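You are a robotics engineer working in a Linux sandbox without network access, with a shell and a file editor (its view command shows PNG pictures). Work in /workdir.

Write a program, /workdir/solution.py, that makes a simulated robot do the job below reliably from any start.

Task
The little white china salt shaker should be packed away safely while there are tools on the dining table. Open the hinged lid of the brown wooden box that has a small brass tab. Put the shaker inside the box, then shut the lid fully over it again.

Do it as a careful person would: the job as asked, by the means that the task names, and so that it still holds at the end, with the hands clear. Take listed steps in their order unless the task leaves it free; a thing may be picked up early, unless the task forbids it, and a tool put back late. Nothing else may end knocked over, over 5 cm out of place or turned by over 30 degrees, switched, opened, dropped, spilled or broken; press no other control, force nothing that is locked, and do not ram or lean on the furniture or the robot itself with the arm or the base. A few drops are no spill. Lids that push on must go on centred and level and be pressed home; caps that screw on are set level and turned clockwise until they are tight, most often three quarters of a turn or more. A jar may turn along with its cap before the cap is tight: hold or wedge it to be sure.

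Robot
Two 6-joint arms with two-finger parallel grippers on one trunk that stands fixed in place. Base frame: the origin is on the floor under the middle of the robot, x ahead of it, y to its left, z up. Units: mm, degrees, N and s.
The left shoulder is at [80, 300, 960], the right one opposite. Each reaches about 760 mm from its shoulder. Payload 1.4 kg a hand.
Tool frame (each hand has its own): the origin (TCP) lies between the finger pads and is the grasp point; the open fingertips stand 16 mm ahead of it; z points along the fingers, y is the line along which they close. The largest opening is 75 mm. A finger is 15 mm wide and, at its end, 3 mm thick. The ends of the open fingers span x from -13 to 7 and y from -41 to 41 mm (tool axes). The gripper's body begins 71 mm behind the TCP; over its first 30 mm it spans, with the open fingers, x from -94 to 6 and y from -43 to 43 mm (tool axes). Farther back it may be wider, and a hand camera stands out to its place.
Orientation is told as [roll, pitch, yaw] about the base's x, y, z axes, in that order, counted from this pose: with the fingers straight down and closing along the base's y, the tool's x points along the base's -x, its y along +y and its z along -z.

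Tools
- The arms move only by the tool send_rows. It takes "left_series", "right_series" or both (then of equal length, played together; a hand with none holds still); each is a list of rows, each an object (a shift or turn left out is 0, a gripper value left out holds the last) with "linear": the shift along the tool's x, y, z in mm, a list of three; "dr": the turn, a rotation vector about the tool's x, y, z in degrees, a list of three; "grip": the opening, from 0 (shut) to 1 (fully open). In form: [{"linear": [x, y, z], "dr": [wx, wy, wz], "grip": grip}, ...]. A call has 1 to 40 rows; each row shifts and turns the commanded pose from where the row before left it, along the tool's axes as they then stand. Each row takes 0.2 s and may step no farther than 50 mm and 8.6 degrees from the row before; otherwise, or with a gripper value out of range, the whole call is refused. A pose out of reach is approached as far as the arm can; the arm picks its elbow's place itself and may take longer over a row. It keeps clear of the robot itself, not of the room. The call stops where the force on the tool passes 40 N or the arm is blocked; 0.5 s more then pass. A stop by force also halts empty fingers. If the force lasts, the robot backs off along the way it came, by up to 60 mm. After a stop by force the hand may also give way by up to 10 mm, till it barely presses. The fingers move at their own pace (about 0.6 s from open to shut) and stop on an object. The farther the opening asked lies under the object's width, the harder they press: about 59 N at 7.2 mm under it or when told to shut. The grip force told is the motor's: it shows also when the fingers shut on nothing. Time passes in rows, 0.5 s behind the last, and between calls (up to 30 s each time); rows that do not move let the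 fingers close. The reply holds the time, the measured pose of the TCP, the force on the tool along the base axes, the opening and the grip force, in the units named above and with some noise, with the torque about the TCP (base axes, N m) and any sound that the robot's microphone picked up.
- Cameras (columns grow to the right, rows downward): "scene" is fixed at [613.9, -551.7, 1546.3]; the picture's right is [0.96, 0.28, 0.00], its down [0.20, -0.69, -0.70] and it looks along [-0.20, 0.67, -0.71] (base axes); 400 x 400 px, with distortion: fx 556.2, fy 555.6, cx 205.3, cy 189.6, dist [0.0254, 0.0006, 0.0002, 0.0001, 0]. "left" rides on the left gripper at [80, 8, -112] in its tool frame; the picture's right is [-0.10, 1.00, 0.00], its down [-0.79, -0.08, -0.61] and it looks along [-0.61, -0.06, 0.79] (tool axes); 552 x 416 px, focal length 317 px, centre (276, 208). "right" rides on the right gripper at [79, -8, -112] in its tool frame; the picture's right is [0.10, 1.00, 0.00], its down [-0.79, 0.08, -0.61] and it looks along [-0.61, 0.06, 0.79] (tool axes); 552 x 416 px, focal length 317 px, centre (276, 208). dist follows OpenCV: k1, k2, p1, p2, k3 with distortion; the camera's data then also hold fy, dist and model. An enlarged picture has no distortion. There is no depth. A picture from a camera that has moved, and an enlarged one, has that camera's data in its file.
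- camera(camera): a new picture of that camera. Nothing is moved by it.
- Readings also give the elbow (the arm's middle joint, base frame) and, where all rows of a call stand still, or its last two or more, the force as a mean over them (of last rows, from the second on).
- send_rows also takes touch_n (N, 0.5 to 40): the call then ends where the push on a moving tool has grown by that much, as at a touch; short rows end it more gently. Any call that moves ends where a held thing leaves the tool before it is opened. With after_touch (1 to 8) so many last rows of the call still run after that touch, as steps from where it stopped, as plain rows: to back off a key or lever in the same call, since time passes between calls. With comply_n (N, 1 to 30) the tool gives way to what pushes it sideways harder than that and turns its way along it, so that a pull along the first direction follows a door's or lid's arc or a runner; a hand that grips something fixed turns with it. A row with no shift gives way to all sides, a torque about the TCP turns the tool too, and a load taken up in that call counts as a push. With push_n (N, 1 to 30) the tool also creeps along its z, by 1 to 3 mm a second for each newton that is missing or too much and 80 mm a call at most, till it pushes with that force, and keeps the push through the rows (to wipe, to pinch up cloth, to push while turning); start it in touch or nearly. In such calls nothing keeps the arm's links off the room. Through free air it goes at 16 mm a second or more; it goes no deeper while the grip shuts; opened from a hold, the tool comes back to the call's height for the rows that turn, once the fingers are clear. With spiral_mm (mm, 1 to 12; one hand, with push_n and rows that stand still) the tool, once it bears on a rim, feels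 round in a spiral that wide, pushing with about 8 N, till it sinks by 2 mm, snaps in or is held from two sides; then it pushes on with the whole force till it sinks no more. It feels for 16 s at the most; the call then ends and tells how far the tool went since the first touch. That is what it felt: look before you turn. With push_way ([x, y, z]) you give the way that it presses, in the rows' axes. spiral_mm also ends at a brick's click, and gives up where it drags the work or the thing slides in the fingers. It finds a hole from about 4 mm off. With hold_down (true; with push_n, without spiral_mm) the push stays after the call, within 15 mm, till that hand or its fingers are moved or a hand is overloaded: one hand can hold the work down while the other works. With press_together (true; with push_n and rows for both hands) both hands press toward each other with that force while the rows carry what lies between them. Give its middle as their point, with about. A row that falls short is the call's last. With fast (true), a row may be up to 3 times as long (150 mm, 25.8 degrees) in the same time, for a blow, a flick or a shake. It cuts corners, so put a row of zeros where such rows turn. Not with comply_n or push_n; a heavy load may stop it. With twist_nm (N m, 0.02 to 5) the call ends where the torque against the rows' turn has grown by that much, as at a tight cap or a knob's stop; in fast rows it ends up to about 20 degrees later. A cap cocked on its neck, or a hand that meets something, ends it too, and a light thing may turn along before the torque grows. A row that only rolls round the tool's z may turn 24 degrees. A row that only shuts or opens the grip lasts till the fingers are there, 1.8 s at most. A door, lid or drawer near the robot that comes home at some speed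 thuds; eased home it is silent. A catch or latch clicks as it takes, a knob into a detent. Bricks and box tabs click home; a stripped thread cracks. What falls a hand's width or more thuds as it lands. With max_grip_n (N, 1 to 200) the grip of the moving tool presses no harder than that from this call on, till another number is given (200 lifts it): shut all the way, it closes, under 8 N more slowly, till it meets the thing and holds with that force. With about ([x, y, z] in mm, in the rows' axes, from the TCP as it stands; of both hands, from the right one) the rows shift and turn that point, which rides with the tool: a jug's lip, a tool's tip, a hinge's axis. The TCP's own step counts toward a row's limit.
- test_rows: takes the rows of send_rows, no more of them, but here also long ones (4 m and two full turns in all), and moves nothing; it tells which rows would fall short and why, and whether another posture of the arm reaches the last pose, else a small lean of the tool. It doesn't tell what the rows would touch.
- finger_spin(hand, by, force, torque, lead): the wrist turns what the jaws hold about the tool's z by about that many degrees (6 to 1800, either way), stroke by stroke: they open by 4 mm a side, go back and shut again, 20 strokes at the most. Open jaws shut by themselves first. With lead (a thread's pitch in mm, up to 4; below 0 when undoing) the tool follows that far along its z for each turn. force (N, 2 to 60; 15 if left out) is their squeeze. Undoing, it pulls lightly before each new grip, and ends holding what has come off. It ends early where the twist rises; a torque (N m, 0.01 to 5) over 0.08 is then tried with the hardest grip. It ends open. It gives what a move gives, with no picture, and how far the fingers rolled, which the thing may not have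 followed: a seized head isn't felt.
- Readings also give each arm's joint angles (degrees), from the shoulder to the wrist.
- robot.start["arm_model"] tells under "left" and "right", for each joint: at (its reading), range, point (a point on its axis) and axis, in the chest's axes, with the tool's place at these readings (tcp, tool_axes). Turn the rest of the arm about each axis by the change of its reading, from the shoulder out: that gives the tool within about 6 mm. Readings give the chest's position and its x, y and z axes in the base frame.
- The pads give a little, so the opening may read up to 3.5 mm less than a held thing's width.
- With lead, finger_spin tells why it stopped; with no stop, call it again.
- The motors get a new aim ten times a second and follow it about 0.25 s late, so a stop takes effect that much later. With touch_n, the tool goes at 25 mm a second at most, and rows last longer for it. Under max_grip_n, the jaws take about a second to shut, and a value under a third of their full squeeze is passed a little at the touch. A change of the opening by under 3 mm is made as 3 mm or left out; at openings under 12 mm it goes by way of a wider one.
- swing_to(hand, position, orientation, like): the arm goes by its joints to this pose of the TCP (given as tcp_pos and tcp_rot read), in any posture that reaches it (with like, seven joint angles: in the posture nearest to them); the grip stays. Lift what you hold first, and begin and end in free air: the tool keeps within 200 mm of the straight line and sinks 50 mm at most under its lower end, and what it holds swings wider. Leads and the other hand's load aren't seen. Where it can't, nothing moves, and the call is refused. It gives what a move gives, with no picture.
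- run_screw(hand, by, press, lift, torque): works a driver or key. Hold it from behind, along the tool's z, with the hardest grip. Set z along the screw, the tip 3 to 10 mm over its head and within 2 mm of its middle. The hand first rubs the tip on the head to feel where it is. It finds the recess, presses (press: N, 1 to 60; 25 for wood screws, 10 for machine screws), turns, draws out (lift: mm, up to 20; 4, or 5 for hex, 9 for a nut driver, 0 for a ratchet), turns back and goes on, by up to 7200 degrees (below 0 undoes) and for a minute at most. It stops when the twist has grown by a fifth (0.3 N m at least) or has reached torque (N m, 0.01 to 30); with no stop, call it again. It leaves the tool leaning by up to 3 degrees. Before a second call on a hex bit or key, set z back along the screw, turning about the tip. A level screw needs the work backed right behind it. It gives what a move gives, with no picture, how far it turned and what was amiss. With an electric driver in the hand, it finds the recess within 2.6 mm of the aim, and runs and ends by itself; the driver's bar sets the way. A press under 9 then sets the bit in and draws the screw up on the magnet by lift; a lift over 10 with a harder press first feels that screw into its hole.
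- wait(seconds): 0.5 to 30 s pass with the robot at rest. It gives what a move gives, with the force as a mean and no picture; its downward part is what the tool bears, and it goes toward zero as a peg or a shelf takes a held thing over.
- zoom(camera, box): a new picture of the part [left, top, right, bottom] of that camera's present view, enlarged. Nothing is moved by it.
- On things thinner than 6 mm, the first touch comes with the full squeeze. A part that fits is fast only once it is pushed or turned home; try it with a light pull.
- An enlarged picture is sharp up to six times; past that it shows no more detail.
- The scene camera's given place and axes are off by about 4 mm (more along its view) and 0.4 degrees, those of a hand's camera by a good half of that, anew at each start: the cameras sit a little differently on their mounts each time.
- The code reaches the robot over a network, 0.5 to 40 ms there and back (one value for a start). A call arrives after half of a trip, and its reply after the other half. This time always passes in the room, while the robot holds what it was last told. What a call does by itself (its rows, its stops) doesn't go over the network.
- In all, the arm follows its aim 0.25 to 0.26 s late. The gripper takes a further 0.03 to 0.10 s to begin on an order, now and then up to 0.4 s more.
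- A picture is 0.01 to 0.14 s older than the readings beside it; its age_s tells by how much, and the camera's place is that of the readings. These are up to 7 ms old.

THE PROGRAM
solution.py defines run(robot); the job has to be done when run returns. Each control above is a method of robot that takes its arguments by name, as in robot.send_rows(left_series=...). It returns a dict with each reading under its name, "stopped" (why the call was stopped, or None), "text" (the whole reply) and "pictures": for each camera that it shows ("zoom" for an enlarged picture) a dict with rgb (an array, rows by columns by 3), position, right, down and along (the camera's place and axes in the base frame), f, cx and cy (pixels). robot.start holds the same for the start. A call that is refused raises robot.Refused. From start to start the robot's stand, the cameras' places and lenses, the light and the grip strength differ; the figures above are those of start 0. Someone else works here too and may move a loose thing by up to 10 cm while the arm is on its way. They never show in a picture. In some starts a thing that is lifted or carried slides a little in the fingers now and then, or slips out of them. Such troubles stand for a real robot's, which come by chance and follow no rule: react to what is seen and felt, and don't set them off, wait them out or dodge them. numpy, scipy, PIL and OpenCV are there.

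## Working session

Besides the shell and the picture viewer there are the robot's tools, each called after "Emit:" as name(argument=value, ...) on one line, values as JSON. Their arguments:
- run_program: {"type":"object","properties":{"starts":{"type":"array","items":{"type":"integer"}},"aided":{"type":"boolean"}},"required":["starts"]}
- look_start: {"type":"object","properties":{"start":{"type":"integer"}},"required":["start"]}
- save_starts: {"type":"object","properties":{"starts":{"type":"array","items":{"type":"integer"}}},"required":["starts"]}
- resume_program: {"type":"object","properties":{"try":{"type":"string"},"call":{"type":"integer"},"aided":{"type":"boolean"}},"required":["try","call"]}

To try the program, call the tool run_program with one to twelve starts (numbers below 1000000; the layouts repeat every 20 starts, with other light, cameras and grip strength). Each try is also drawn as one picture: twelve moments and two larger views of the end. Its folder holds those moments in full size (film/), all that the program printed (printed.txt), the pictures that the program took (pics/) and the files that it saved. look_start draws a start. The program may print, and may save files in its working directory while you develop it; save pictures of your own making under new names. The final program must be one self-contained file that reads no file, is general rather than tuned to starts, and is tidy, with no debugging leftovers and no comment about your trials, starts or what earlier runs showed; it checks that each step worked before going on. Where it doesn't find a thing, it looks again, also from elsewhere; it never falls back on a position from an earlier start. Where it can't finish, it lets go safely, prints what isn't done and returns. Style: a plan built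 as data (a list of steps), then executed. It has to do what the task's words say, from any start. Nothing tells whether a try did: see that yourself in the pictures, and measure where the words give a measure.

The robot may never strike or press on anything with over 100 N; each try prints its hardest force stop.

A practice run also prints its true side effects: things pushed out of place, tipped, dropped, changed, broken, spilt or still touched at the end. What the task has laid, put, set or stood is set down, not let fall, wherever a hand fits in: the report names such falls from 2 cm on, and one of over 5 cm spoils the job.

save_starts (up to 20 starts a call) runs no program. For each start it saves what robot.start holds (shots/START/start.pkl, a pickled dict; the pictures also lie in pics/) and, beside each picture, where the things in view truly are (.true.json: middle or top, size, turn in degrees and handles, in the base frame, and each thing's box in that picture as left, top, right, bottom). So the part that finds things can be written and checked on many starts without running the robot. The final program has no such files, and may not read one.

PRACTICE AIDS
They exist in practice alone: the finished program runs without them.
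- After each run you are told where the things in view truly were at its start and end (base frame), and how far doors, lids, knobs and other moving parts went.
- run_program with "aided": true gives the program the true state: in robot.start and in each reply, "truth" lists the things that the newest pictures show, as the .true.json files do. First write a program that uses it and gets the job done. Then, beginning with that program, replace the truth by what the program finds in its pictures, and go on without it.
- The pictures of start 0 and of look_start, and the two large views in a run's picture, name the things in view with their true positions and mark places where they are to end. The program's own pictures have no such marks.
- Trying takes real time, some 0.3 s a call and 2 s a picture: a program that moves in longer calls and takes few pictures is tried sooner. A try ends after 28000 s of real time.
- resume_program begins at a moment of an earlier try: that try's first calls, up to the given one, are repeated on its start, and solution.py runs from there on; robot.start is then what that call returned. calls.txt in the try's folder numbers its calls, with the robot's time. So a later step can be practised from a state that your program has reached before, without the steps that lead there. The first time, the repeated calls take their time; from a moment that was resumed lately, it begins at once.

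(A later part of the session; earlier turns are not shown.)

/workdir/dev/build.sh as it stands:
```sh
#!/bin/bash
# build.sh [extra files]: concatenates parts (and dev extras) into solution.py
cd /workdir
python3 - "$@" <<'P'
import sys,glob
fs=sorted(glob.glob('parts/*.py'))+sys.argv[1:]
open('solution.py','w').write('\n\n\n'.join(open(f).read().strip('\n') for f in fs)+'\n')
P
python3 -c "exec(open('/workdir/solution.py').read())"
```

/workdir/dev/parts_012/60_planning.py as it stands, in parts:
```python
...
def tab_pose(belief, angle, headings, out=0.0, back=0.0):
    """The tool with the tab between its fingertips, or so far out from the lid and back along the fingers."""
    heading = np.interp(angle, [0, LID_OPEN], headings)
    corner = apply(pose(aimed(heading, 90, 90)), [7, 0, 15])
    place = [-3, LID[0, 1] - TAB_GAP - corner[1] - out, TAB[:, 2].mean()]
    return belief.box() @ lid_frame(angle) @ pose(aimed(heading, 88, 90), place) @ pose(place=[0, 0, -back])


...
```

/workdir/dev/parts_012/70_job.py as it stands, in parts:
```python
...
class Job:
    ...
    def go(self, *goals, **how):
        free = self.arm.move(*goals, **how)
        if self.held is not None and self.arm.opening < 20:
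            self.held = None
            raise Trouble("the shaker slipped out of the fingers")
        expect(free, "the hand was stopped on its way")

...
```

```bash
cd /workdir && cat parts/60_planning.py parts/70_job.py parts/80_plan.py dev/spy.py dev/trace.py dev/summ.py dev/fits.py dev/lib.py
```

```text
# ---------------------------------------------------------------- planning

REACH_MARGIN = np.array([3, 3, 8, 2, 3, 3])
CLUTTER_HEIGHT = 40.0
TAB_GAP = 4.5
CAP_GRIP = np.array([-3.0, 0, 72.0])
SHAKER_APPROACH = 60.0
SHAKER_RELEASE = 38.0


def block_distance(points, blocks):
    """Least signed distance from any of the points to any of the blocks."""
    blocks = np.array(blocks)
    beyond = np.maximum(blocks[:, :1] - points, points - blocks[:, 1:])
    return (np.linalg.norm(np.maximum(beyond, 0), axis=2) + np.minimum(beyond.max(2), 0)).min()


def box_distance(points, angle):
    """Least distance to the box and its lid, for points in the box's frame."""
    return min(block_distance(points, WALLS), block_distance(apply(inv(lid_frame(angle)), points), [LID, TAB]))


def spare_reach(arm, goal, near=None):
    """Degrees by which the joints stay inside their safe range at this pose; below 0 it is out of reach."""
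    angles, miss = arm.angles_for(goal, near)
    spare = np.minimum(angles - arm.chain.limits[:, 0], arm.chain.limits[:, 1] - angles) - REACH_MARGIN
    return spare.min() - miss


def find_route(arm, goal, cloud, room, others=()):
    """The shortest way through at most two via poses that keeps the cloud clear of the box, the table and others."""
    belief, start = arm.belief, arm.tool()
    to_box = inv(belief.box())

    def clearance(frame):
        points = apply(to_box @ frame, cloud)
        gaps = [box_distance(points, belief.lid), points[:, 2].min() - CLUTTER_HEIGHT]
        return np.array(gaps + [block_distance(apply(inv(other) @ frame, cloud), [block]) for other, block in others])

    ends = [(frame, clearance(frame) - 2) for frame in (start, goal)]

    def is_free(frame):
        needs = [gaps + 0.15 * np.linalg.norm(frame[:3, 3] - end[:3, 3]) for end, gaps in ends]
        return (clearance(frame) >= np.minimum(room, np.minimum(*needs))).all()

    vias = [shifted(between(start, goal, share), [-back, 0, up])
            for share, back, up in grid(np.linspace(0, 1, 6), [0, 25, 50, 75, 110, 160], [0, 45, 100, 160])]
    nodes = [start] + [via for via in vias if is_free(via)] + [goal]
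    last, places = len(nodes) - 1, np.array([node[:3, 3] for node in nodes])
    apart = np.linalg.norm(places[:, None] - places, axis=2) + 10

    @functools.cache
    def leg_works(i, j):
        count = steps_between(nodes[i], nodes[j], 12)
        frames = [between(nodes[i], nodes[j], share) for share in np.arange(1, count + 1) / count]
        if not all(is_free(frame) for frame in frames[count // 2::-3] + frames):
            return False
        return all(arm.angles_for(frame)[1] < 3 for frame in frames[::-4])

    routes = [(0, last)] + [(0, *via, last) for n in (1, 2) for via in itertools.combinations(range(1, last), n)]
    for route in sorted(routes, key=lambda route: apart[route[:-1], route[1:]].sum()):
        legs = list(zip(route, route[1:]))
        if all(leg_works(*leg) for leg in legs[-1:] + legs):
            return [nodes[i] for i in route[1:]]
    return None


def tab_pose(belief, angle, headings, out=0.0, back=0.0):
    """The tool with the tab between its fingertips, or so far out from the lid and back along the fingers."""
    heading = np.interp(angle, [0, LID_OPEN], headings)
    corner = apply(pose(aimed(heading, 90, 90)), [7, 0, 15])
    place = [-3, LID[0, 1] - TAB_GAP - corner[1] - out, TAB[:, 2].mean()]
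    return belief.box() @ lid_frame(angle) @ pose(aimed(heading, 88, 90), place) @ pose(place=[0, 0, -back])


def tab_clear_pose(belief, angle, headings, share=1.0):
    """The tool just off the tab: beside it while the lid is low, behind it while the lid is high."""
    out, back = (np.interp(angle, [20, 70], ends) for ends in ([26, 6], [0, 50]))
    return tab_pose(belief, angle, headings, share * out, share * back)


def choose_tab_headings(arm):
    """How the fingers slant to the lid's front when it is shut and when it is open."""
    def merit(angle, heading):
        poses = tab_pose(arm.belief, angle, [heading] * 2), tab_clear_pose(arm.belief, angle, [heading] * 2)
        return min(6, *(spare_reach(arm, goal) for goal in poses)) - 0.2 * abs(heading - 20)

    return [max(range(5, 41, 3), key=lambda heading: merit(angle, heading)) for angle in (0, LID_OPEN)]


def cap_pose(shaker, heading, tilt):
    """The tool with a standing shaker's cap between its fingers."""
    return pose(aimed(heading, tilt), shaker[:3, 3] + rot([0, 0, heading]) @ CAP_GRIP)


def choose_set_down(arm, held):
    """Where to stand the shaker in the box: its frame in the box's frame, and the room left round hand and shaker."""
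    cloud = np.vstack([apply(inv(held), hand_cloud(SHAKER_RELEASE)), SHAKER_HULL[SHAKER_HULL[:, 2] > 30]])
    pointing = inv(held)[:3, 2]
    level = rot([0, 0, -np.degrees(np.arctan2(pointing[1], pointing[0]))])
    options = []
    for heading, x, y in grid(np.arange(-10, 41, 5), np.arange(-30, 46, 10), np.arange(-8, 17, 4)):
        spot = pose(rot([0, 0, heading]) @ level, [x, y, HOLLOW[0, 2]])
        options.append((box_distance(apply(spot, cloud), arm.belief.lid), spot))
    for room, spot in sorted(options, key=lambda option: -option[0]):
        goal = arm.belief.box() @ spot @ inv(held)
        if room > 2 and spare_reach(arm, goal) > 0 and spare_reach(arm, shifted(goal, 100 * UP)) > -6:
            return spot, room
    return None, 0.0


def choose_grasp(arm, room_in_box):
    """Heading and tilt for taking the cap, with room to spare at the shaker and later in the box."""
    belief, cloud, best = arm.belief, hand_cloud(SHAKER_APPROACH), (0, None)
    for tilt, room_later in room_in_box.items():
        for heading in range(-60, 61, 5):
            goal = cap_pose(belief.shaker(), heading, tilt)
            room = min(box_distance(apply(inv(belief.box()) @ goal @ pose(place=[0, 0, -back]), cloud), belief.lid)
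                       for back in (0, 30, 60))
            if room > 4 and room_later > 2:
                spare = min(spare_reach(arm, goal), 4 + spare_reach(arm, shifted(goal, 30 * UP)))
                merit = (spare > 0) * (100 + min(room, 20) + 2 * room_later + 0.5 * min(spare, 15) - 0.4 * tilt)
                best = max(best, (merit, (heading, tilt)), key=lambda option: option[0])
    return best[1]
# ---------------------------------------------------------------- the job

TAB_OPENING = 30.0
TAB_CAGE = 12.0
LID_ANGLES = [0, 20, 40, 60, 80, 98]
STANDING = [4, 4, 0.3, 0.2, 0.2, 0.1]
CAP = pose(place=[0, 0, 68])

# Where the hand looks from: (heading, tilt, roll) and place.
ROOM_LOOKOUTS = [((25, 20, 0), [400, -170, 1040]), ((0, 25, 0), [400, -230, 1060]), ((45, 25, 0), [420, -60, 1060])]
SHUT_LOOKOUTS = [((25, 75, 90), [-170, -30, 200]), ((22, 82, 90), [-105, -70, 160])]
OPEN_LOOKOUTS = [((22, 38, 0), [-120, -40, 165]), ((35, 45, 0), [-150, 50, 160]), ((5, 35, 0), [-140, -60, 190])]


class Trouble(Exception):
    """A step didn't go as it should."""


def expect(condition, trouble):
    if not condition:
        raise Trouble(trouble)


class Job:
    def __init__(self, robot):
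        self.robot, self.belief = robot, Belief()
        self.arm = Arm(robot, "right", self.belief)
        self.rest = self.arm.tool()
        self.held = None
        self.shaker_found = False

    # ---- seeing

    def scene(self, point=None, size=0.0):
        """A picture from the scene camera, enlarged round a point if one is given, and its camera."""
        view = View(self.robot.camera(camera="scene")["pictures"]["scene"])
        if point is not None:
            local = apply(inv(view.camera), point)
            half = size / 2 * view.f / local[2]
            middle = np.clip(view.pixels(local), half, np.array(view.free.shape[::-1]) - half)
            box = [int(value) for value in (*(middle - half), *(middle + half))]
            view = View(self.robot.zoom(camera="scene", box=box)["pictures"]["zoom"])
        return view, lambda belief: view.camera @ nudge(belief["scene"])

    def try_out(self, guesses, view, camera, thing, outline, enough):
        """Fits each guessed belief to the view and adopts the best if enough of the outline is found."""
        fits = [guess.observe(view, camera, thing, outline) for guess in guesses]
        fits = [fit for fit in fits if fit[1] > enough]
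        if fits:
            self.belief.adopt(max(fits, key=lambda fit: fit[1])[0])
        return bool(fits)

    def see_box(self, view, camera):
        """Refines the box and its lid where they are expected."""
        wider = self.belief.copy()
        wider.loosen("box", [5, 5, 3])
        wider.loosen("lid", [6])
        return (self.try_out([self.belief], view, camera, Belief.box, box_outline, 0.62)
                or self.try_out([wider], view, camera, Belief.box, box_outline, 0.68))

    def see_lid(self, view, camera):
        """Looks for the lid at any angle on the box where it is expected."""
        guesses = [self.belief.copy() for _ in LID_ANGLES]
        for guess, angle in zip(guesses, LID_ANGLES):
            guess.reset("lid", angle, [7 if angle else 1])
        return self.try_out(guesses, view, camera, Belief.box, box_outline, 0.65)

    def search_box(self, view, camera, angles):
        """Looks for the box anywhere in the view, its lid near one of these angles."""
        for x, y, yaw in box_candidates(view, camera(self.belief), self.belief.table):
            guesses = []
            for turn, angle in itertools.product((0, 180), angles):
                guesses.append(self.belief.copy())
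                guesses[-1].reset("box", [x, y, yaw + turn], [9, 9, 6])
                guesses[-1].reset("lid", angle, [8 if angle else 0.3])
                guesses[-1].pin("box", camera)
            if self.try_out(guesses, view, camera, Belief.box, box_outline, 0.65):
                return True
        return False

    def see_shaker(self, view, camera, guess=None, enough=0.6):
        guess = guess or self.belief
        box = inv(guess.shaker()) @ guess.box()
        return self.try_out([guess], view, camera, Belief.shaker,
                            lambda shaker, angle: shaker_outline(shaker, shaker @ box, angle), enough)

    def see_held(self, view):
        """Refines how the shaker hangs in the fingers, and rules it out of the view."""
        to_camera, box = inv(self.arm.mount), inv(self.arm.camera()) @ self.belief.box()

        def held(fix):
            return self.held @ CAP @ nudge(fix) @ inv(CAP)

        fix, _, share = fit_outline(view, lambda fix: shaker_outline(to_camera @ held(fix), box, self.belief.lid),
                                    np.zeros(6), np.diag([2, 0.7, 3, 1, 5, 0.1]) ** 2)
        if share > 0.6:
            self.held = held(fix)
        view.hide(apply(to_camera @ self.held, SHAKER_HULL))

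    def search_shaker(self, view, camera):
        """Looks for the shaker anywhere in the view."""
        for foot in shaker_candidates(view, camera(self.belief), self.belief.table):
            guess = self.belief.copy()
            guess.put_shaker(pose(place=foot), np.multiply(STANDING, [2, 2, 1, 1, 1, 1]))
            guess.pin("shaker", camera)
            far = np.linalg.norm(foot - view.camera[:3, 3]) > 500
            sight = self.scene(foot + 38 * UP, 240) if far and camera != self.arm.camera else (view, camera)
            if self.see_shaker(*sight, guess, 0.65):
                return True
        return False

    def glance(self):
        """Takes a picture from the hand and refines what it holds and the box by it."""
        view = self.arm.look()
        if self.held is not None:
            self.see_held(view)
        return view, self.see_box(view, self.arm.camera)

    # ---- moving

    def go(self, *goals, **how):
        free = self.arm.move(*goals, **how)
        if self.held is not None and self.arm.opening < 20:
            self.held = None
            raise Trouble("the shaker slipped out of the fingers")
        expect(free, "the hand was stopped on its way")

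    def travel(self, goal, opening=None, room=22, **how):
        """Goes to a pose round the box and the shaker."""
        cloud, others = hand_cloud(max(opening or 0, self.arm.opening)), []
        if self.held is not None:
            cloud = np.vstack([cloud, apply(self.held, SHAKER_HULL)])
        elif self.shaker_found:
            others = [(self.belief.shaker(), [SHAKER_HULL.min(0), SHAKER_HULL.max(0)])]
        route = find_route(self.arm, goal, cloud, room, others) or find_route(self.arm, goal, cloud, room / 3, others)
        expect(route, "no free way for the hand")
        self.go(*route, opening=opening, **how)

    def lookouts(self, places, opening):
        """Goes to each of these places round the box in turn, as far as they are in reach."""
        for turn, place in places:
            goal = self.belief.box() @ pose(aimed(*turn), place)
            if spare_reach(self.arm, goal) > -3:
                self.travel(goal, opening)
                yield self.glance()

    # ---- steps

    def get_ready(self):
        self.go(shifted(self.rest, [-20, 40, 100]), opening=TAB_OPENING)
        for opening in (45, 20):
            if self.arm.calibrate():
                return
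            self.arm.grip(opening)

    def find_box(self):
        if self.search_box(*self.scene(), [0]):
            return
        for turn, place in ROOM_LOOKOUTS:
            self.go(pose(aimed(*turn), place), opening=FULL_OPENING)
            if self.search_box(self.arm.look(), self.arm.camera, [0]) or self.search_box(*self.scene(), [0]):
                return
        raise Trouble("the box isn't in sight")

    def find_shaker(self):
        self.shaker_found = (self.search_shaker(*self.scene()) or any(
            self.search_shaker(view, self.arm.camera) for view, _ in self.lookouts(OPEN_LOOKOUTS, FULL_OPENING)))
        expect(self.shaker_found, "the shaker isn't in sight")

    def take_tab(self):
        """Closes the fingers loosely round the tab; returns how they slant to the lid."""
        arm, belief = self.arm, self.belief
        if belief.lid < 45:
            list(self.lookouts(SHUT_LOOKOUTS, TAB_OPENING))
        headings = choose_tab_headings(arm)
        self.travel(tab_clear_pose(belief, belief.lid, headings), TAB_OPENING, within=3)
        for share in (0.5, 0):
            self.glance()
            self.go(tab_clear_pose(belief, belief.lid, headings, share), pace=6, within=1.5)
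        expect(self.glance()[1], "the lid isn't at the fingers")
        self.go(tab_pose(belief, belief.lid, headings), pace=4, within=1.5)
        arm.grip(TAB_CAGE)
        return headings

    def swing_lid(self, stops):
        """Leads the lid by its tab through these angles, following it with the camera, and lets go of it."""
        arm, belief = self.arm, self.belief
        headings = self.take_tab()
        angle, way = belief.lid, np.sign(stops[-1] - belief.lid)
        try:
            for stop in [stop for stop in stops if way * (stop - angle) > 3]:
                arc = np.linspace(angle, stop, 4)[1:]
                self.go(*[tab_pose(belief, step, headings) for step in arc], pace=12, within=4)
                angle = np.clip(stop, 0, LID_OPEN)
                belief.reset("lid", angle, [2])
                belief.loosen("box", [0.7, 0.7, 0.5])
                self.glance()
        finally:
            arm.grip(TAB_OPENING)
            arm.move(tab_pose(belief, angle, headings), tab_clear_pose(belief, angle, headings), pace=8)
            belief.loosen("lid", [2])

    def open_lid(self):
        self.swing_lid([7, 20, 35, 50, 65, 80, 92, LID_OPEN + 1])

    def shut_lid(self):
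        self.swing_lid([90, 77, 62, 47, 32, 18, 7, 1, -4])

    def pick_shaker(self):
        arm, belief = self.arm, self.belief
        rooms = {tilt: choose_set_down(arm, inv(cap_pose(np.eye(4), 0, tilt)))[1] for tilt in range(35, 71, 5)}
        grasp = choose_grasp(arm, rooms)
        expect(grasp, "the shaker is out of reach")
        planned = belief["shaker"][:2]
        for back in (105, 65, 35, 12):
            goal = cap_pose(belief.shaker(), *grasp) @ pose(place=[0, 0, -back])
            if back > 100:
                self.travel(goal, SHAKER_APPROACH)
            else:
                self.go(goal, pace=10, within=3)
            view, _ = self.glance()
            belief.loosen("shaker", [1.5, 1.5, 0, 0, 0, 0])
            seen = self.see_shaker(view, arm.camera) or self.search_shaker(view, arm.camera)
            if not seen or np.linalg.norm(belief["shaker"][:2] - planned) > 20:
                self.go(goal @ pose(place=[0, 0, min(0, back - 70)]), pace=15)
                if not seen:
                    self.find_shaker()
                raise Trouble("the shaker isn't where it was")
        self.go(cap_pose(belief.shaker(), *grasp), pace=4, within=1.2)
        if self.see_shaker(self.glance()[0], arm.camera):
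            self.go(cap_pose(belief.shaker(), *grasp), pace=4, within=1.2)
        arm.grip(0)
        self.held = inv(arm.tool()) @ pose(rot([0, 0, grasp[0]]), belief.shaker()[:3, 3])
        self.glance()
        self.go(shifted(arm.tool(), 20 * UP), pace=10)
        self.glance()

    def put_shaker(self):
        arm, belief = self.arm, self.belief
        spot, _ = choose_set_down(arm, self.held)
        expect(spot is not None, "no room to set the shaker down")

        def above(height):
            return shifted(belief.box() @ spot @ inv(self.held), height * UP)

        self.travel(above(102), room=15, within=3)
        for height in (60, 25, 8):
            self.glance()
            self.go(above(height), pace=8, within=2)
        self.glance()
        self.go(above(-2), pace=3)
        self.glance()
        arm.grip(SHAKER_RELEASE)
        belief.put_shaker(belief.box() @ spot, STANDING)
        self.held = None
        self.go(shifted(arm.tool(), 50 * UP), pace=8)

    def withdraw(self):
        self.travel(shifted(self.rest, [-20, 40, 100]))

    # ---- checks

    def survey(self):
        """Looks at the whole box and finds it and its lid's angle afresh; returns the view."""
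        camera = self.arm.camera
        for view, _ in self.lookouts(SHUT_LOOKOUTS[:1] * int(self.belief.lid < 45) + OPEN_LOOKOUTS, None):
            if self.see_lid(view, camera) or self.search_box(view, camera, LID_ANGLES[::5]):
                return view
        raise Trouble("the box isn't where it was")

    def lid_is_open(self):
        self.survey()
        return self.belief.lid > 93

    def lid_is_shut(self):
        self.survey()
        return self.belief.lid < 1.5

    def shaker_is_held(self):
        return self.held is not None and 24 < self.arm.opening < 42

    def shaker_is_inside(self):
        return self.see_shaker(self.survey(), self.arm.camera, enough=0.5)
# ---------------------------------------------------------------- the plan

Step = collections.namedtuple("Step", "name action check redo_from", defaults=(None, None))

PLAN = [
    Step("raise the hand", Job.get_ready),
    Step("find the box", Job.find_box),
    Step("find the shaker", Job.find_shaker),
    Step("open the lid", Job.open_lid, Job.lid_is_open),
    Step("pick up the shaker", Job.pick_shaker, Job.shaker_is_held),
    Step("stand the shaker in the box", Job.put_shaker, Job.shaker_is_inside, "pick up the shaker"),
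    Step("shut the lid", Job.shut_lid, Job.lid_is_shut),
    Step("withdraw the hand", Job.withdraw),
]
TRIES = 3


def run(robot):
    job, names = Job(robot), [step.name for step in PLAN]
    at, failures = 0, collections.Counter()
    while at < len(PLAN):
        step = PLAN[at]
        try:
            step.action(job)
            expect(step.check is None or step.check(job), "its check failed")
            at += 1
        except Trouble as trouble:
            print(f"{step.name}: {trouble}")
            failures[step.name] += 1
            if failures[step.name] >= TRIES or step.redo_from:
                print("Not done:", ", ".join(names[at:]))
                return
            at = names.index(step.redo_from or step.name)
    print("Done: the shaker is in the box and the lid is shut.")
import pickle
np.set_printoptions(precision=1,suppress=True,linewidth=200)
class Spy:
    def __init__(s,robot): s.r=robot; s.start=robot.start; s.Refused=robot.Refused; s.log=[('start',{},robot.start)]; s.truth={}; s.note(robot.start); s.fits=[]
    def note(s,o):
        s.last=o
        if o.get('truth'):
            t=o['truth']; s.truth={x['name']:x for x in (t['things'] if isinstance(t,dict) else t)}
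        extra=[l for l in o['text'].split('\n') if not l.startswith(('left','right','chest','clock','truth','{','['))]
        if o.get('stopped') or any('sound' in l or 'thud' in l or 'click' in l for l in extra): print('   !!',o.get('stopped'),[l[:150] for l in extra])
    def __getattr__(s,n):
        def f(**k):
            o=getattr(s.r,n)(**k); s.log.append((n,k,o)); s.note(o); return o
        return f
    def save(s): pickle.dump((s.log,s.fits),open('log.pkl','wb'))
    def tr(s):
        out=' |'
        t=s.truth.get('recipe box lid')
        if t: out+=f" L{t['now']:.0f}"
        for n in ('recipe box','salt shaker'):
            t=s.truth.get(n)
            if t: out+=f" {n[-3:]}{[int(x) for x in t['centre']]}"+(f" y{t['yaw']:.0f}" if n[-1]=='x' else '')+(f" TILT{t['tilt']}" if t['tilt'] else '')
        return out
# dev only: logs every fit and move to trace.txt / log.pkl
import time as _time, traceback as _tb, sys as _sys
_run=run; _fit=fit_outline; _View=View; _S={}
class View(_View):
    def __init__(s,p): _View.__init__(s,p); s.idx=len(_S['spy'].log)-1 if 'spy' in _S else 0
def _w(*a): _S['f'].write(' '.join(str(x) for x in a)+'\n'); _S['f'].flush()
def fit_outline(view,outline_at,mean,cover,**k):
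    r=_fit(view,outline_at,mean,cover,**k); spy=_S['spy']
    names=[f.name for f in _tb.extract_stack()[:-1] if f.name in('calibrate','see_box','search_box','see_shaker','search_shaker','glance','see_held','see_lid','search_lying')]
    o=outline_at(r[0]); u,n,w=o.drawn(view); tag='/'.join(names[-2:] if names[-1]=='see_shaker' and len(names)>1 and names[-2].startswith('search') else names[-1:])
    spy.fits.append((tag,view.idx,u[w>0].astype(np.float32),r[2],w.sum()))
    _w(f'  fit{len(spy.fits)-1} {tag} sh {r[2]:.2f} n{w.sum():.0f} d',(r[0]-mean)[:6],f'lid {r[0][6]:.1f}' if 'box' in tag or 'lid' in tag else '',spy.tr())
    return r
_play=Arm.play
def _p(s,goals,pace,opening=None,**k):
    r=_play(s,goals,pace,opening,**k); e=difference(s.tool(),goals[-1])
    if pace>4 or not r: _w(f' mv{len(_S["spy"].log)-1} {s.side[0]} n{len(goals)}',s.tool()[:3,3],'e',e[:3],'F',s.force,f'w{s.opening}','' if r else 'STOP '+str(_S['spy'].last['stopped']))
    return r
Arm.play=_p
_grip=Arm.grip
def _g(s,o,**k): _grip(s,o,**k); _w(f' grip{len(_S["spy"].log)-1} {o} -> {s.opening}')
Arm.grip=_g
def _wrap(f,name):
    def g(job,*a):
        _w('==',name,f'{_time.time()-_S["t"]:.0f}s'); _S['job']=job
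        try: return f(job,*a)
        except Trouble as t: _w('TROUBLE',t); raise
    return g
PLAN=[s._replace(action=_wrap(s.action,s.name),check=s.check and _wrap(s.check,'check')) for s in PLAN]
for _n in ('choose_grasp','choose_tab_headings'):
    def _m(f,n=_n):
        def g(*a,**k): r=f(*a,**k); _w(' ',n,r); return r
        return g
    globals()[_n]=_m(globals()[_n])
def run(robot):
    _S['f']=open('trace.txt','w'); _S['t']=_time.time(); spy=_S['spy']=Spy(robot)
    try: _run(spy)
    finally: _w('END',f'{_time.time()-_S["t"]:.0f}s'); spy.save()

_obs=Belief.observe
def _o(s,view,camera,thing,outline):
    r=_obs(s,view,camera,thing,outline); a=_S['job'].arm
    _S['spy'].fits[-1]+=(dict(before=(s.mean.copy(),s.cover.copy(),s.posture),seen=inv(camera(r[0]))@thing(r[0]),box=inv(camera(r[0]))@r[0].box(),lid=r[0].lid,mount=a.mount,opening=a.opening,angles=a.angles,free=np.packbits(view.free>.5)),)
    return r
Belief.observe=_o
# summ.py RUNPREFIX : one-line statistics per try
import glob,pickle,sys,re,numpy as np
for d in sorted(glob.glob('/workdir/runs/'+sys.argv[1]+'*')):
    log,fits=pickle.load(open(d+'/log.pkl','rb')); tr=open(d+'/trace.txt').read()
    by={}
    for k,f in enumerate(fits): by.setdefault(f[0],[]).append((f[3],k))
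    low={t:(round(float(np.nanmin([x[0] for x in v])),2),min((x for x in v if x[0]==x[0]),default=(0,0))[1]) for t,v in by.items() if t in('see_box','see_shaker','see_held','calibrate')}
    snd=[(i,l) for i,(n,k,o) in enumerate(log) for l in o['text'].split('\n') if l.startswith('heard')]
    print(d[-12:].split('_')[-1],re.findall(r'END (\S+)',tr),low,snd,re.findall(r'TROUBLE (.*)',tr),re.findall(r'choose_\w+ (.*)',tr))
# fits.py run_dir fit_numbers... : sheet of fitted outlines
exec(open('/workdir/dev/lib.py').read())
log,fits=pickle.load(open(glob.glob('/workdir/runs/'+sys.argv[1]+'*/log.pkl')[0],'rb'))
ims=[];lab=[]
for k in sys.argv[2:]:
    if k[0]=='c': ims.append(View(list(log[int(k[1:])][2]['pictures'].values())[0]).rgb.copy()); lab.append(k); continue
    tag,i,u,sh,n=fits[int(k)]; im=View(list(log[i][2]['pictures'].values())[0]).rgb.copy()
    for a in u: cv2.circle(im,tuple((a+.5).astype(int)),1 if len(u)<150 else 0,(255,255,0),-1)
    ims.append(im); lab.append(f'{k} {tag} {sh:.2f}')
sheet(ims,min(3,len(ims)) if len(ims)!=4 else 2,labels=lab)
import glob, pickle, json, sys, os
from PIL import Image
for _f in sorted(glob.glob('/workdir/parts/*.py')): exec(compile(open(_f).read(),_f,'exec'))
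np.set_printoptions(precision=1,suppress=True,linewidth=200)
OFF={0:0,1:100,2:50,3:0,4:100,5:50,6:0,7:100,8:50,9:100,10:50,11:100,12:50,13:100,14:50,15:50,16:50,17:50,18:50,19:50}
def show(v,outline,sc=1,im=None,col=(255,255,0)):
    im=cv2.resize(v.rgb,None,fx=sc,fy=sc,interpolation=cv2.INTER_CUBIC) if im is None else im
    u,n,w=outline.drawn(v)
    for a in u[w>0]: cv2.circle(im,tuple(((a+.5)*sc).astype(int)),int(sc>1),col,-1)
    return im
def sheet(ims,cols,f='/workdir/dev/m.png',labels=None):
    h=max(i.shape[0] for i in ims); w=max(i.shape[1] for i in ims); M=np.zeros((h*-(-len(ims)//cols),w*cols,3),np.uint8)
    for k,i in enumerate(ims):
        i=np.ascontiguousarray(i)
        if labels: cv2.putText(i,str(labels[k]),(3,14),0,.45,(0,0,0),3); cv2.putText(i,str(labels[k]),(3,14),0,.45,(255,255,255),1)
        M[k//cols*h:k//cols*h+i.shape[0],k%cols*w:k%cols*w+i.shape[1]]=i
    Image.fromarray(M).save(f)
```

```bash
cd /workdir && sed -i 's/tag,i,u,sh,n=fits/tag,i,u,sh,n,*_=fits/' dev/fits.py && ls runs && ls runs/012_start1 && cat runs/012_start1/trace.txt | cut -c1-170 | tail -75
```

```text
002_start13
003_start13
004_start0
004_start13
005_start3
005_start5
005_start7
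005_start8
006_start3
007_start13
007_start5
008_start5
009_start0
010_start13
011_start5
012_start0
012_start1
012_start2
012_start3
calls.txt
film
film.png
log.pkl
pics
printed.txt
solution.py
trace.txt
 grip89 0 -> 28.5
  fit45 see_held sh 0.90 n89 d [-0.7  0.3 -0.8  0.5 -0.7  0. ]   | L99 box[680, -60, 805] y0 ker[631, 95, 798] TILT1
  fit46 see_box sh 0.72 n69 d [ 0.5  0.8 -0.1  0.1 -0.1  0.1] lid 98.8  | L99 box[680, -60, 805] y0 ker[631, 95, 798] TILT1
 mv92 r n1 [625.5  91.  830.8] e [ 2.9  2.4 12. ] F [ 2.9  2.1 -2.3] w28.5 
  fit47 see_held sh 0.91 n89 d [-0.6  0.  -0.   0.1 -1.   0. ]   | L99 box[680, -60, 805] y0 ker[627, 92, 805] TILT2
  fit48 see_box sh 0.70 n72 d [ 0.2  0.5  0.   0.1 -0.1  0. ] lid 98.8  | L99 box[680, -60, 805] y0 ker[627, 92, 805] TILT2
== check 257s
== stand the shaker in the box 257s
 mv95 r n3 [653.7 -58.6 935. ] e [ 2.  -1.  -3.6] F [-12.6  -5.6  -2.7] w28.5 
  fit49 see_held sh 0.78 n88 d [ 0.4 -0.3 -1.   0.1 -1.7  0. ]   | L99 box[680, -60, 805] y0 ker[656, -56, 906] TILT2
  fit50 see_box sh 0.85 n166 d [ 1.5 -0.9 -0.2  0.1  0.2 -0.3] lid 98.7  | L99 box[680, -60, 805] y0 ker[656, -56, 906] TILT2
 mv100 r n1 [655.7 -58.5 891.6] e [ 0.3 -1.1 -1. ] F [-1.7 -0.3  1.1] w28.5 
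  fit51 see_held sh 0.77 n88 d [-0.  -0.2  0.2  0.4  0.4 -0. ]   | L99 box[680, -60, 805] y0 ker[656, -55, 868] TILT3
  fit52 see_box sh 0.74 n214 d [-0.4 -1.3  0.2  0.1  0.1 -0. ] lid 98.7  | L99 box[680, -60, 805] y0 ker[656, -55, 868] TILT3
 mv103 r n1 [656.3 -59.4 857.6] e [-0.3 -0.1 -1.9] F [-6.1 -2.4  1.5] w28.5 
  fit53 see_held sh 0.92 n24 d [-0.6  0.   2.  -0.   0.5  0. ]   | L99 box[680, -60, 805] y0 ker[657, -56, 834] TILT3
  fit54 see_box sh 0.84 n217 d [-0.9 -0.1 -0.3  0.3  0.2 -0. ] lid 98.7  | L99 box[680, -60, 805] y0 ker[657, -56, 834] TILT3
 mv106 r n1 [657.1 -59.2 838.3] e [-0.8 -0.3 -1.3] F [-0.1 -0.2  1.2] w28.5 
  fit55 see_held sh nan n8 d [0. 0. 0. 0. 0. 0.]   | L99 box[680, -60, 805] y0 ker[658, -56, 812] TILT3
  fit56 see_box sh 0.84 n188 d [-0.7 -0.1  0.  -0.   0.1  0. ] lid 98.7  | L99 box[680, -60, 805] y0 ker[658, -56, 812] TILT3
  fit57 see_held sh nan n0 d [0. 0. 0. 0. 0. 0.]   | L99 box[680, -60, 805] y0 ker[658, -57, 803] TILT3
  fit58 see_box sh 0.93 n128 d [-0.3  0.1  0.1  0.   0.   0. ] lid 98.7  | L99 box[680, -60, 805] y0 ker[658, -57, 803] TILT3
 grip112 38.0 -> 38.5
 mv113 r n1 [661.3 -58.6 878.3] e [-2.5 -0.1  2. ] F [ 0.   0.9 -2.8] w38.5 
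== check 323s
 mv114 r n1 [ 554.9 -102.6  916.9] e [2.6 0.2 0.5] F [ 8.   3.9 -0.3] w38.5 
  fit59 see_box sh 0.89 n250 d [ 0.7 -0.6  0.6 -0.2 -0.   0.1] lid 98.8  | L99 box[680, -60, 805] y0 ker[656, -57, 803]
  fit60 see_lid sh 0.67 n161 d [ 0.  -0.  -0.  -0.1 -0.  -0. ] lid 0.1  | L99 box[680, -60, 805] y0 ker[656, -57, 803]
  fit61 see_lid sh 0.73 n258 d [ 0.  -0.1 -0.  -0.  -0.  -0. ] lid 39.0  | L99 box[680, -60, 805] y0 ker[656, -57, 803]
  fit62 see_lid sh 0.74 n259 d [ 0.1 -0.1 -0.1 -0.  -0.  -0. ] lid 40.4  | L99 box[680, -60, 805] y0 ker[656, -57, 803]
  fit63 see_lid sh 0.71 n265 d [-0.1 -0.1  0.2 -0.  -0.  -0. ] lid 76.6  | L99 box[680, -60, 805] y0 ker[656, -57, 803]
  fit64 see_lid sh 0.89 n251 d [ 0.  -0.1  0.  -0.   0.   0. ] lid 98.9  | L99 box[680, -60, 805] y0 ker[656, -57, 803]
  fit65 see_lid sh 0.88 n250 d [ 0. -0.  0. -0.  0. -0.] lid 99.2  | L99 box[680, -60, 805] y0 ker[656, -57, 803]
  fit66 see_shaker sh 0.60 n31 d [-3.   0.6 -0.1  0.  -0.   0.1]   | L99 box[680, -60, 805] y0 ker[656, -57, 803]
== shut the lid 332s
  choose_tab_headings [20, 17]
 mv117 r n2 [627.4   3.8 990.7] e [ 1.3  1.4 -4.2] F [-10.1  -8.2  -2.3] w30.4 
  fit67 see_box sh 0.92 n70 d [ 0.2  0.9  0.7 -0.   0.   0. ] lid 99.3  | L99 box[680, -60, 805] y0 ker[656, -57, 803]
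 mv121 r n1 [651.7   4.5 978.7] e [ 1.  -0.9 -2.3] F [-7.3 -4.8 -1.5] w30.4 
  fit68 see_box sh 0.94 n84 d [ 0.1 -2.5  0.5  0.   0.   0.1] lid 99.2  | L99 box[680, -60, 805] y0 ker[656, -57, 803]
 mv125 r n1 [676.5  -0.3 966.6] e [-0.2  0.8 -0.3] F [-9.6 -6.2 -1.4] w30.4 
  fit69 see_box sh 1.00 n87 d [-0.7 -0.1 -0.4  0.1 -0.   0.1] lid 99.1  | L99 box[680, -60, 805] y0 ker[656, -57, 803]
 grip131 12.0 -> 12.4
 mv132 r n3 [673.9 -16.7 966.2] e [ 1.8 -1.6  1. ] F [8.8 5.9 0.8] w12.4 
  fit70 see_box sh 0.81 n104 d [-0.1 -0.6  0.  -0.1  0.  -0.5] lid 91.6  | L93 box[680, -60, 805] y0 ker[656, -57, 803]
 mv135 r n3 [675.4 -44.3 961.8] e [0.3 0.1 1.8] F [ 8.   4.8 -0.4] w12.4 
  fit71 see_box sh 0.95 n110 d [-0.5 -0.6 -0.1 -0.1  0.  -0.2] lid 78.0  | L79 box[680, -60, 805] y0 ker[656, -57, 803]
 mv138 r n3 [674.7 -73.  950.7] e [0.5 0.7 1.6] F [-0.5  0.3 -2.1] w12.4 
  fit72 see_box sh 0.85 n122 d [ 0.8  0.4  1.8 -0.  -0.2 -0.1] lid 61.8  | L63 box[680, -60, 805] y0 ker[656, -57, 803]
 mv141 r n3 [673.9 -97.2 935.4] e [ 0.7  0.8 -1.4] F [4.8 1.1 0.9] w12.4 
  fit73 see_box sh 0.90 n126 d [-0.5 -0.6 -0.1 -0.   0.2  0.3] lid 45.8  | L46 box[680, -60, 805] y0 ker[656, -57, 803]
 mv144 r n3 [ 674.2 -115.3  911.7] e [ 0.3  0.2 -1.4] F [ 0.2 -0.2  2.5] w12.4 
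  fit74 see_box sh 0.88 n146 d [-0.3 -0.4 -0.2  0.1  0.2  0.2] lid 31.4  | L31 box[680, -60, 805] y0 ker[656, -57, 803]
 mv147 r n3 [ 673.1 -126.5  882.6] e [1.4 0.1 1.7] F [-1.   0.6  2.4] w12.4 
  fit75 see_box sh 0.89 n170 d [ 0.5 -0.2  0.5  0.2  0.   0.2] lid 15.7  | L15 box[680, -60, 805] y0 ker[656, -57, 803]
 mv150 r n3 [ 674.1 -131.   861.3] e [0.7 0.1 1. ] F [-3.6 -0.3  3.3] w12.4 
  fit76 see_box sh 1.00 n67 d [ 0.1 -0.4 -0.5 -0.  -0.   0.1] lid 5.9  | L5 box[680, -60, 805] y0 ker[656, -57, 803]
 mv153 r n3 [ 674.7 -131.4  851.6] e [ 0.1 -0.  -1.7] F [-3.4 -0.7  3.5] w12.4 
  fit77 see_box sh 1.00 n70 d [-0.1 -0.1  0.2  0.   0.   0. ] lid 1.3  | L-0 box[680, -60, 805] y0 ker[656, -57, 803]
 mv156 r n3 [ 676.3 -131.2  845.7] e [-1.5  0.3 -5.9] F [-4.6 -1.   4.3] w12.4 
  fit78 see_box sh 0.97 n78 d [-0.5  0.9  0.6  0.1  0.1 -0.2] lid -0.1  | L-0 box[680, -60, 805] y0 ker[656, -57, 803]
 grip163 30.0 -> 29.7
 mv164 r n2 [ 672.1 -155.5  835.5] e [ 2.4 -1.8 12.8] F [ 2.4  0.6 -2.6] w29.7 
== check 461s
 mv165 r n2 [508.1 -94.8 953.5] e [-0.2  1.1 -0.4] F [ 4.7 -0.2 -3.4] w29.7 
  fit79 see_box sh 0.98 n144 d [ 0.2  0.8  1.4  0.2  0.  -0.1] lid 0.5  | L-0 box[680, -60, 805] y0 ker[656, -57, 803]
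  fit80 see_lid sh 0.98 n144 d [-0.2  0.1  0.1  0.1  0.1  0. ] lid 0.4  | L-0 box[680, -60, 805] y0 ker[656, -57, 803]
  fit81 see_lid sh 0.98 n144 d [-0.1  0.1 -0.   0.1  0.1  0. ] lid 0.7  | L-0 box[680, -60, 805] y0 ker[656, -57, 803]
  fit82 see_lid sh 0.64 n227 d [ 0.   0.1 -0.   0.   0.   0. ] lid 30.3  | L-0 box[680, -60, 805] y0 ker[656, -57, 803]
  fit83 see_lid sh 0.61 n242 d [ 0.1 -0.1 -0.1  0.   0.  -0.1] lid 60.5  | L-0 box[680, -60, 805] y0 ker[656, -57, 803]
  fit84 see_lid sh 0.61 n242 d [ 0.1 -0.  -0.1  0.1  0.  -0. ] lid 60.8  | L-0 box[680, -60, 805] y0 ker[656, -57, 803]
  fit85 see_lid sh 0.53 n254 d [ 0.   0.2 -0.   0.1  0.   0.1] lid 78.4  | L-0 box[680, -60, 805] y0 ker[656, -57, 803]
== withdraw the hand 469s
 mv168 r n1 [ 380.2 -261.9  986.7] e [-2.2 -0.9 -2.3] F [-5.9 -0.3 -2.8] w29.7 
END 479s
```

View /workdir/start0/pics/000_scene.png

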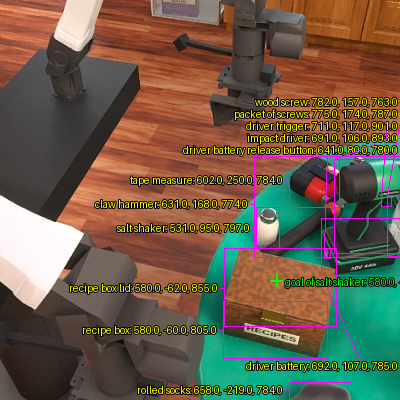

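```bash
cd /workdir && python3 - <<'P'
import re
s=open('parts/70_job.py').read()
s=s.replace("""                self.go(*[tab_pose(belief, step, headings) for step in arc], pace=12, within=4)
""","""                self.go(*[tab_pose(belief, step, headings) for step in arc], pace=1.2 if stop < 5 else 12,
                        within=4 if stop > 5 else None)
""")
s=s.replace("[90, 77, 62, 47, 32, 18, 7, 1, -4]","[90, 77, 62, 47, 32, 18, 8, -3]")
open('parts/70_job.py','w').write(s)
P
dev/build.sh dev/spy.py dev/trace.py
```

```text
(no output)
```

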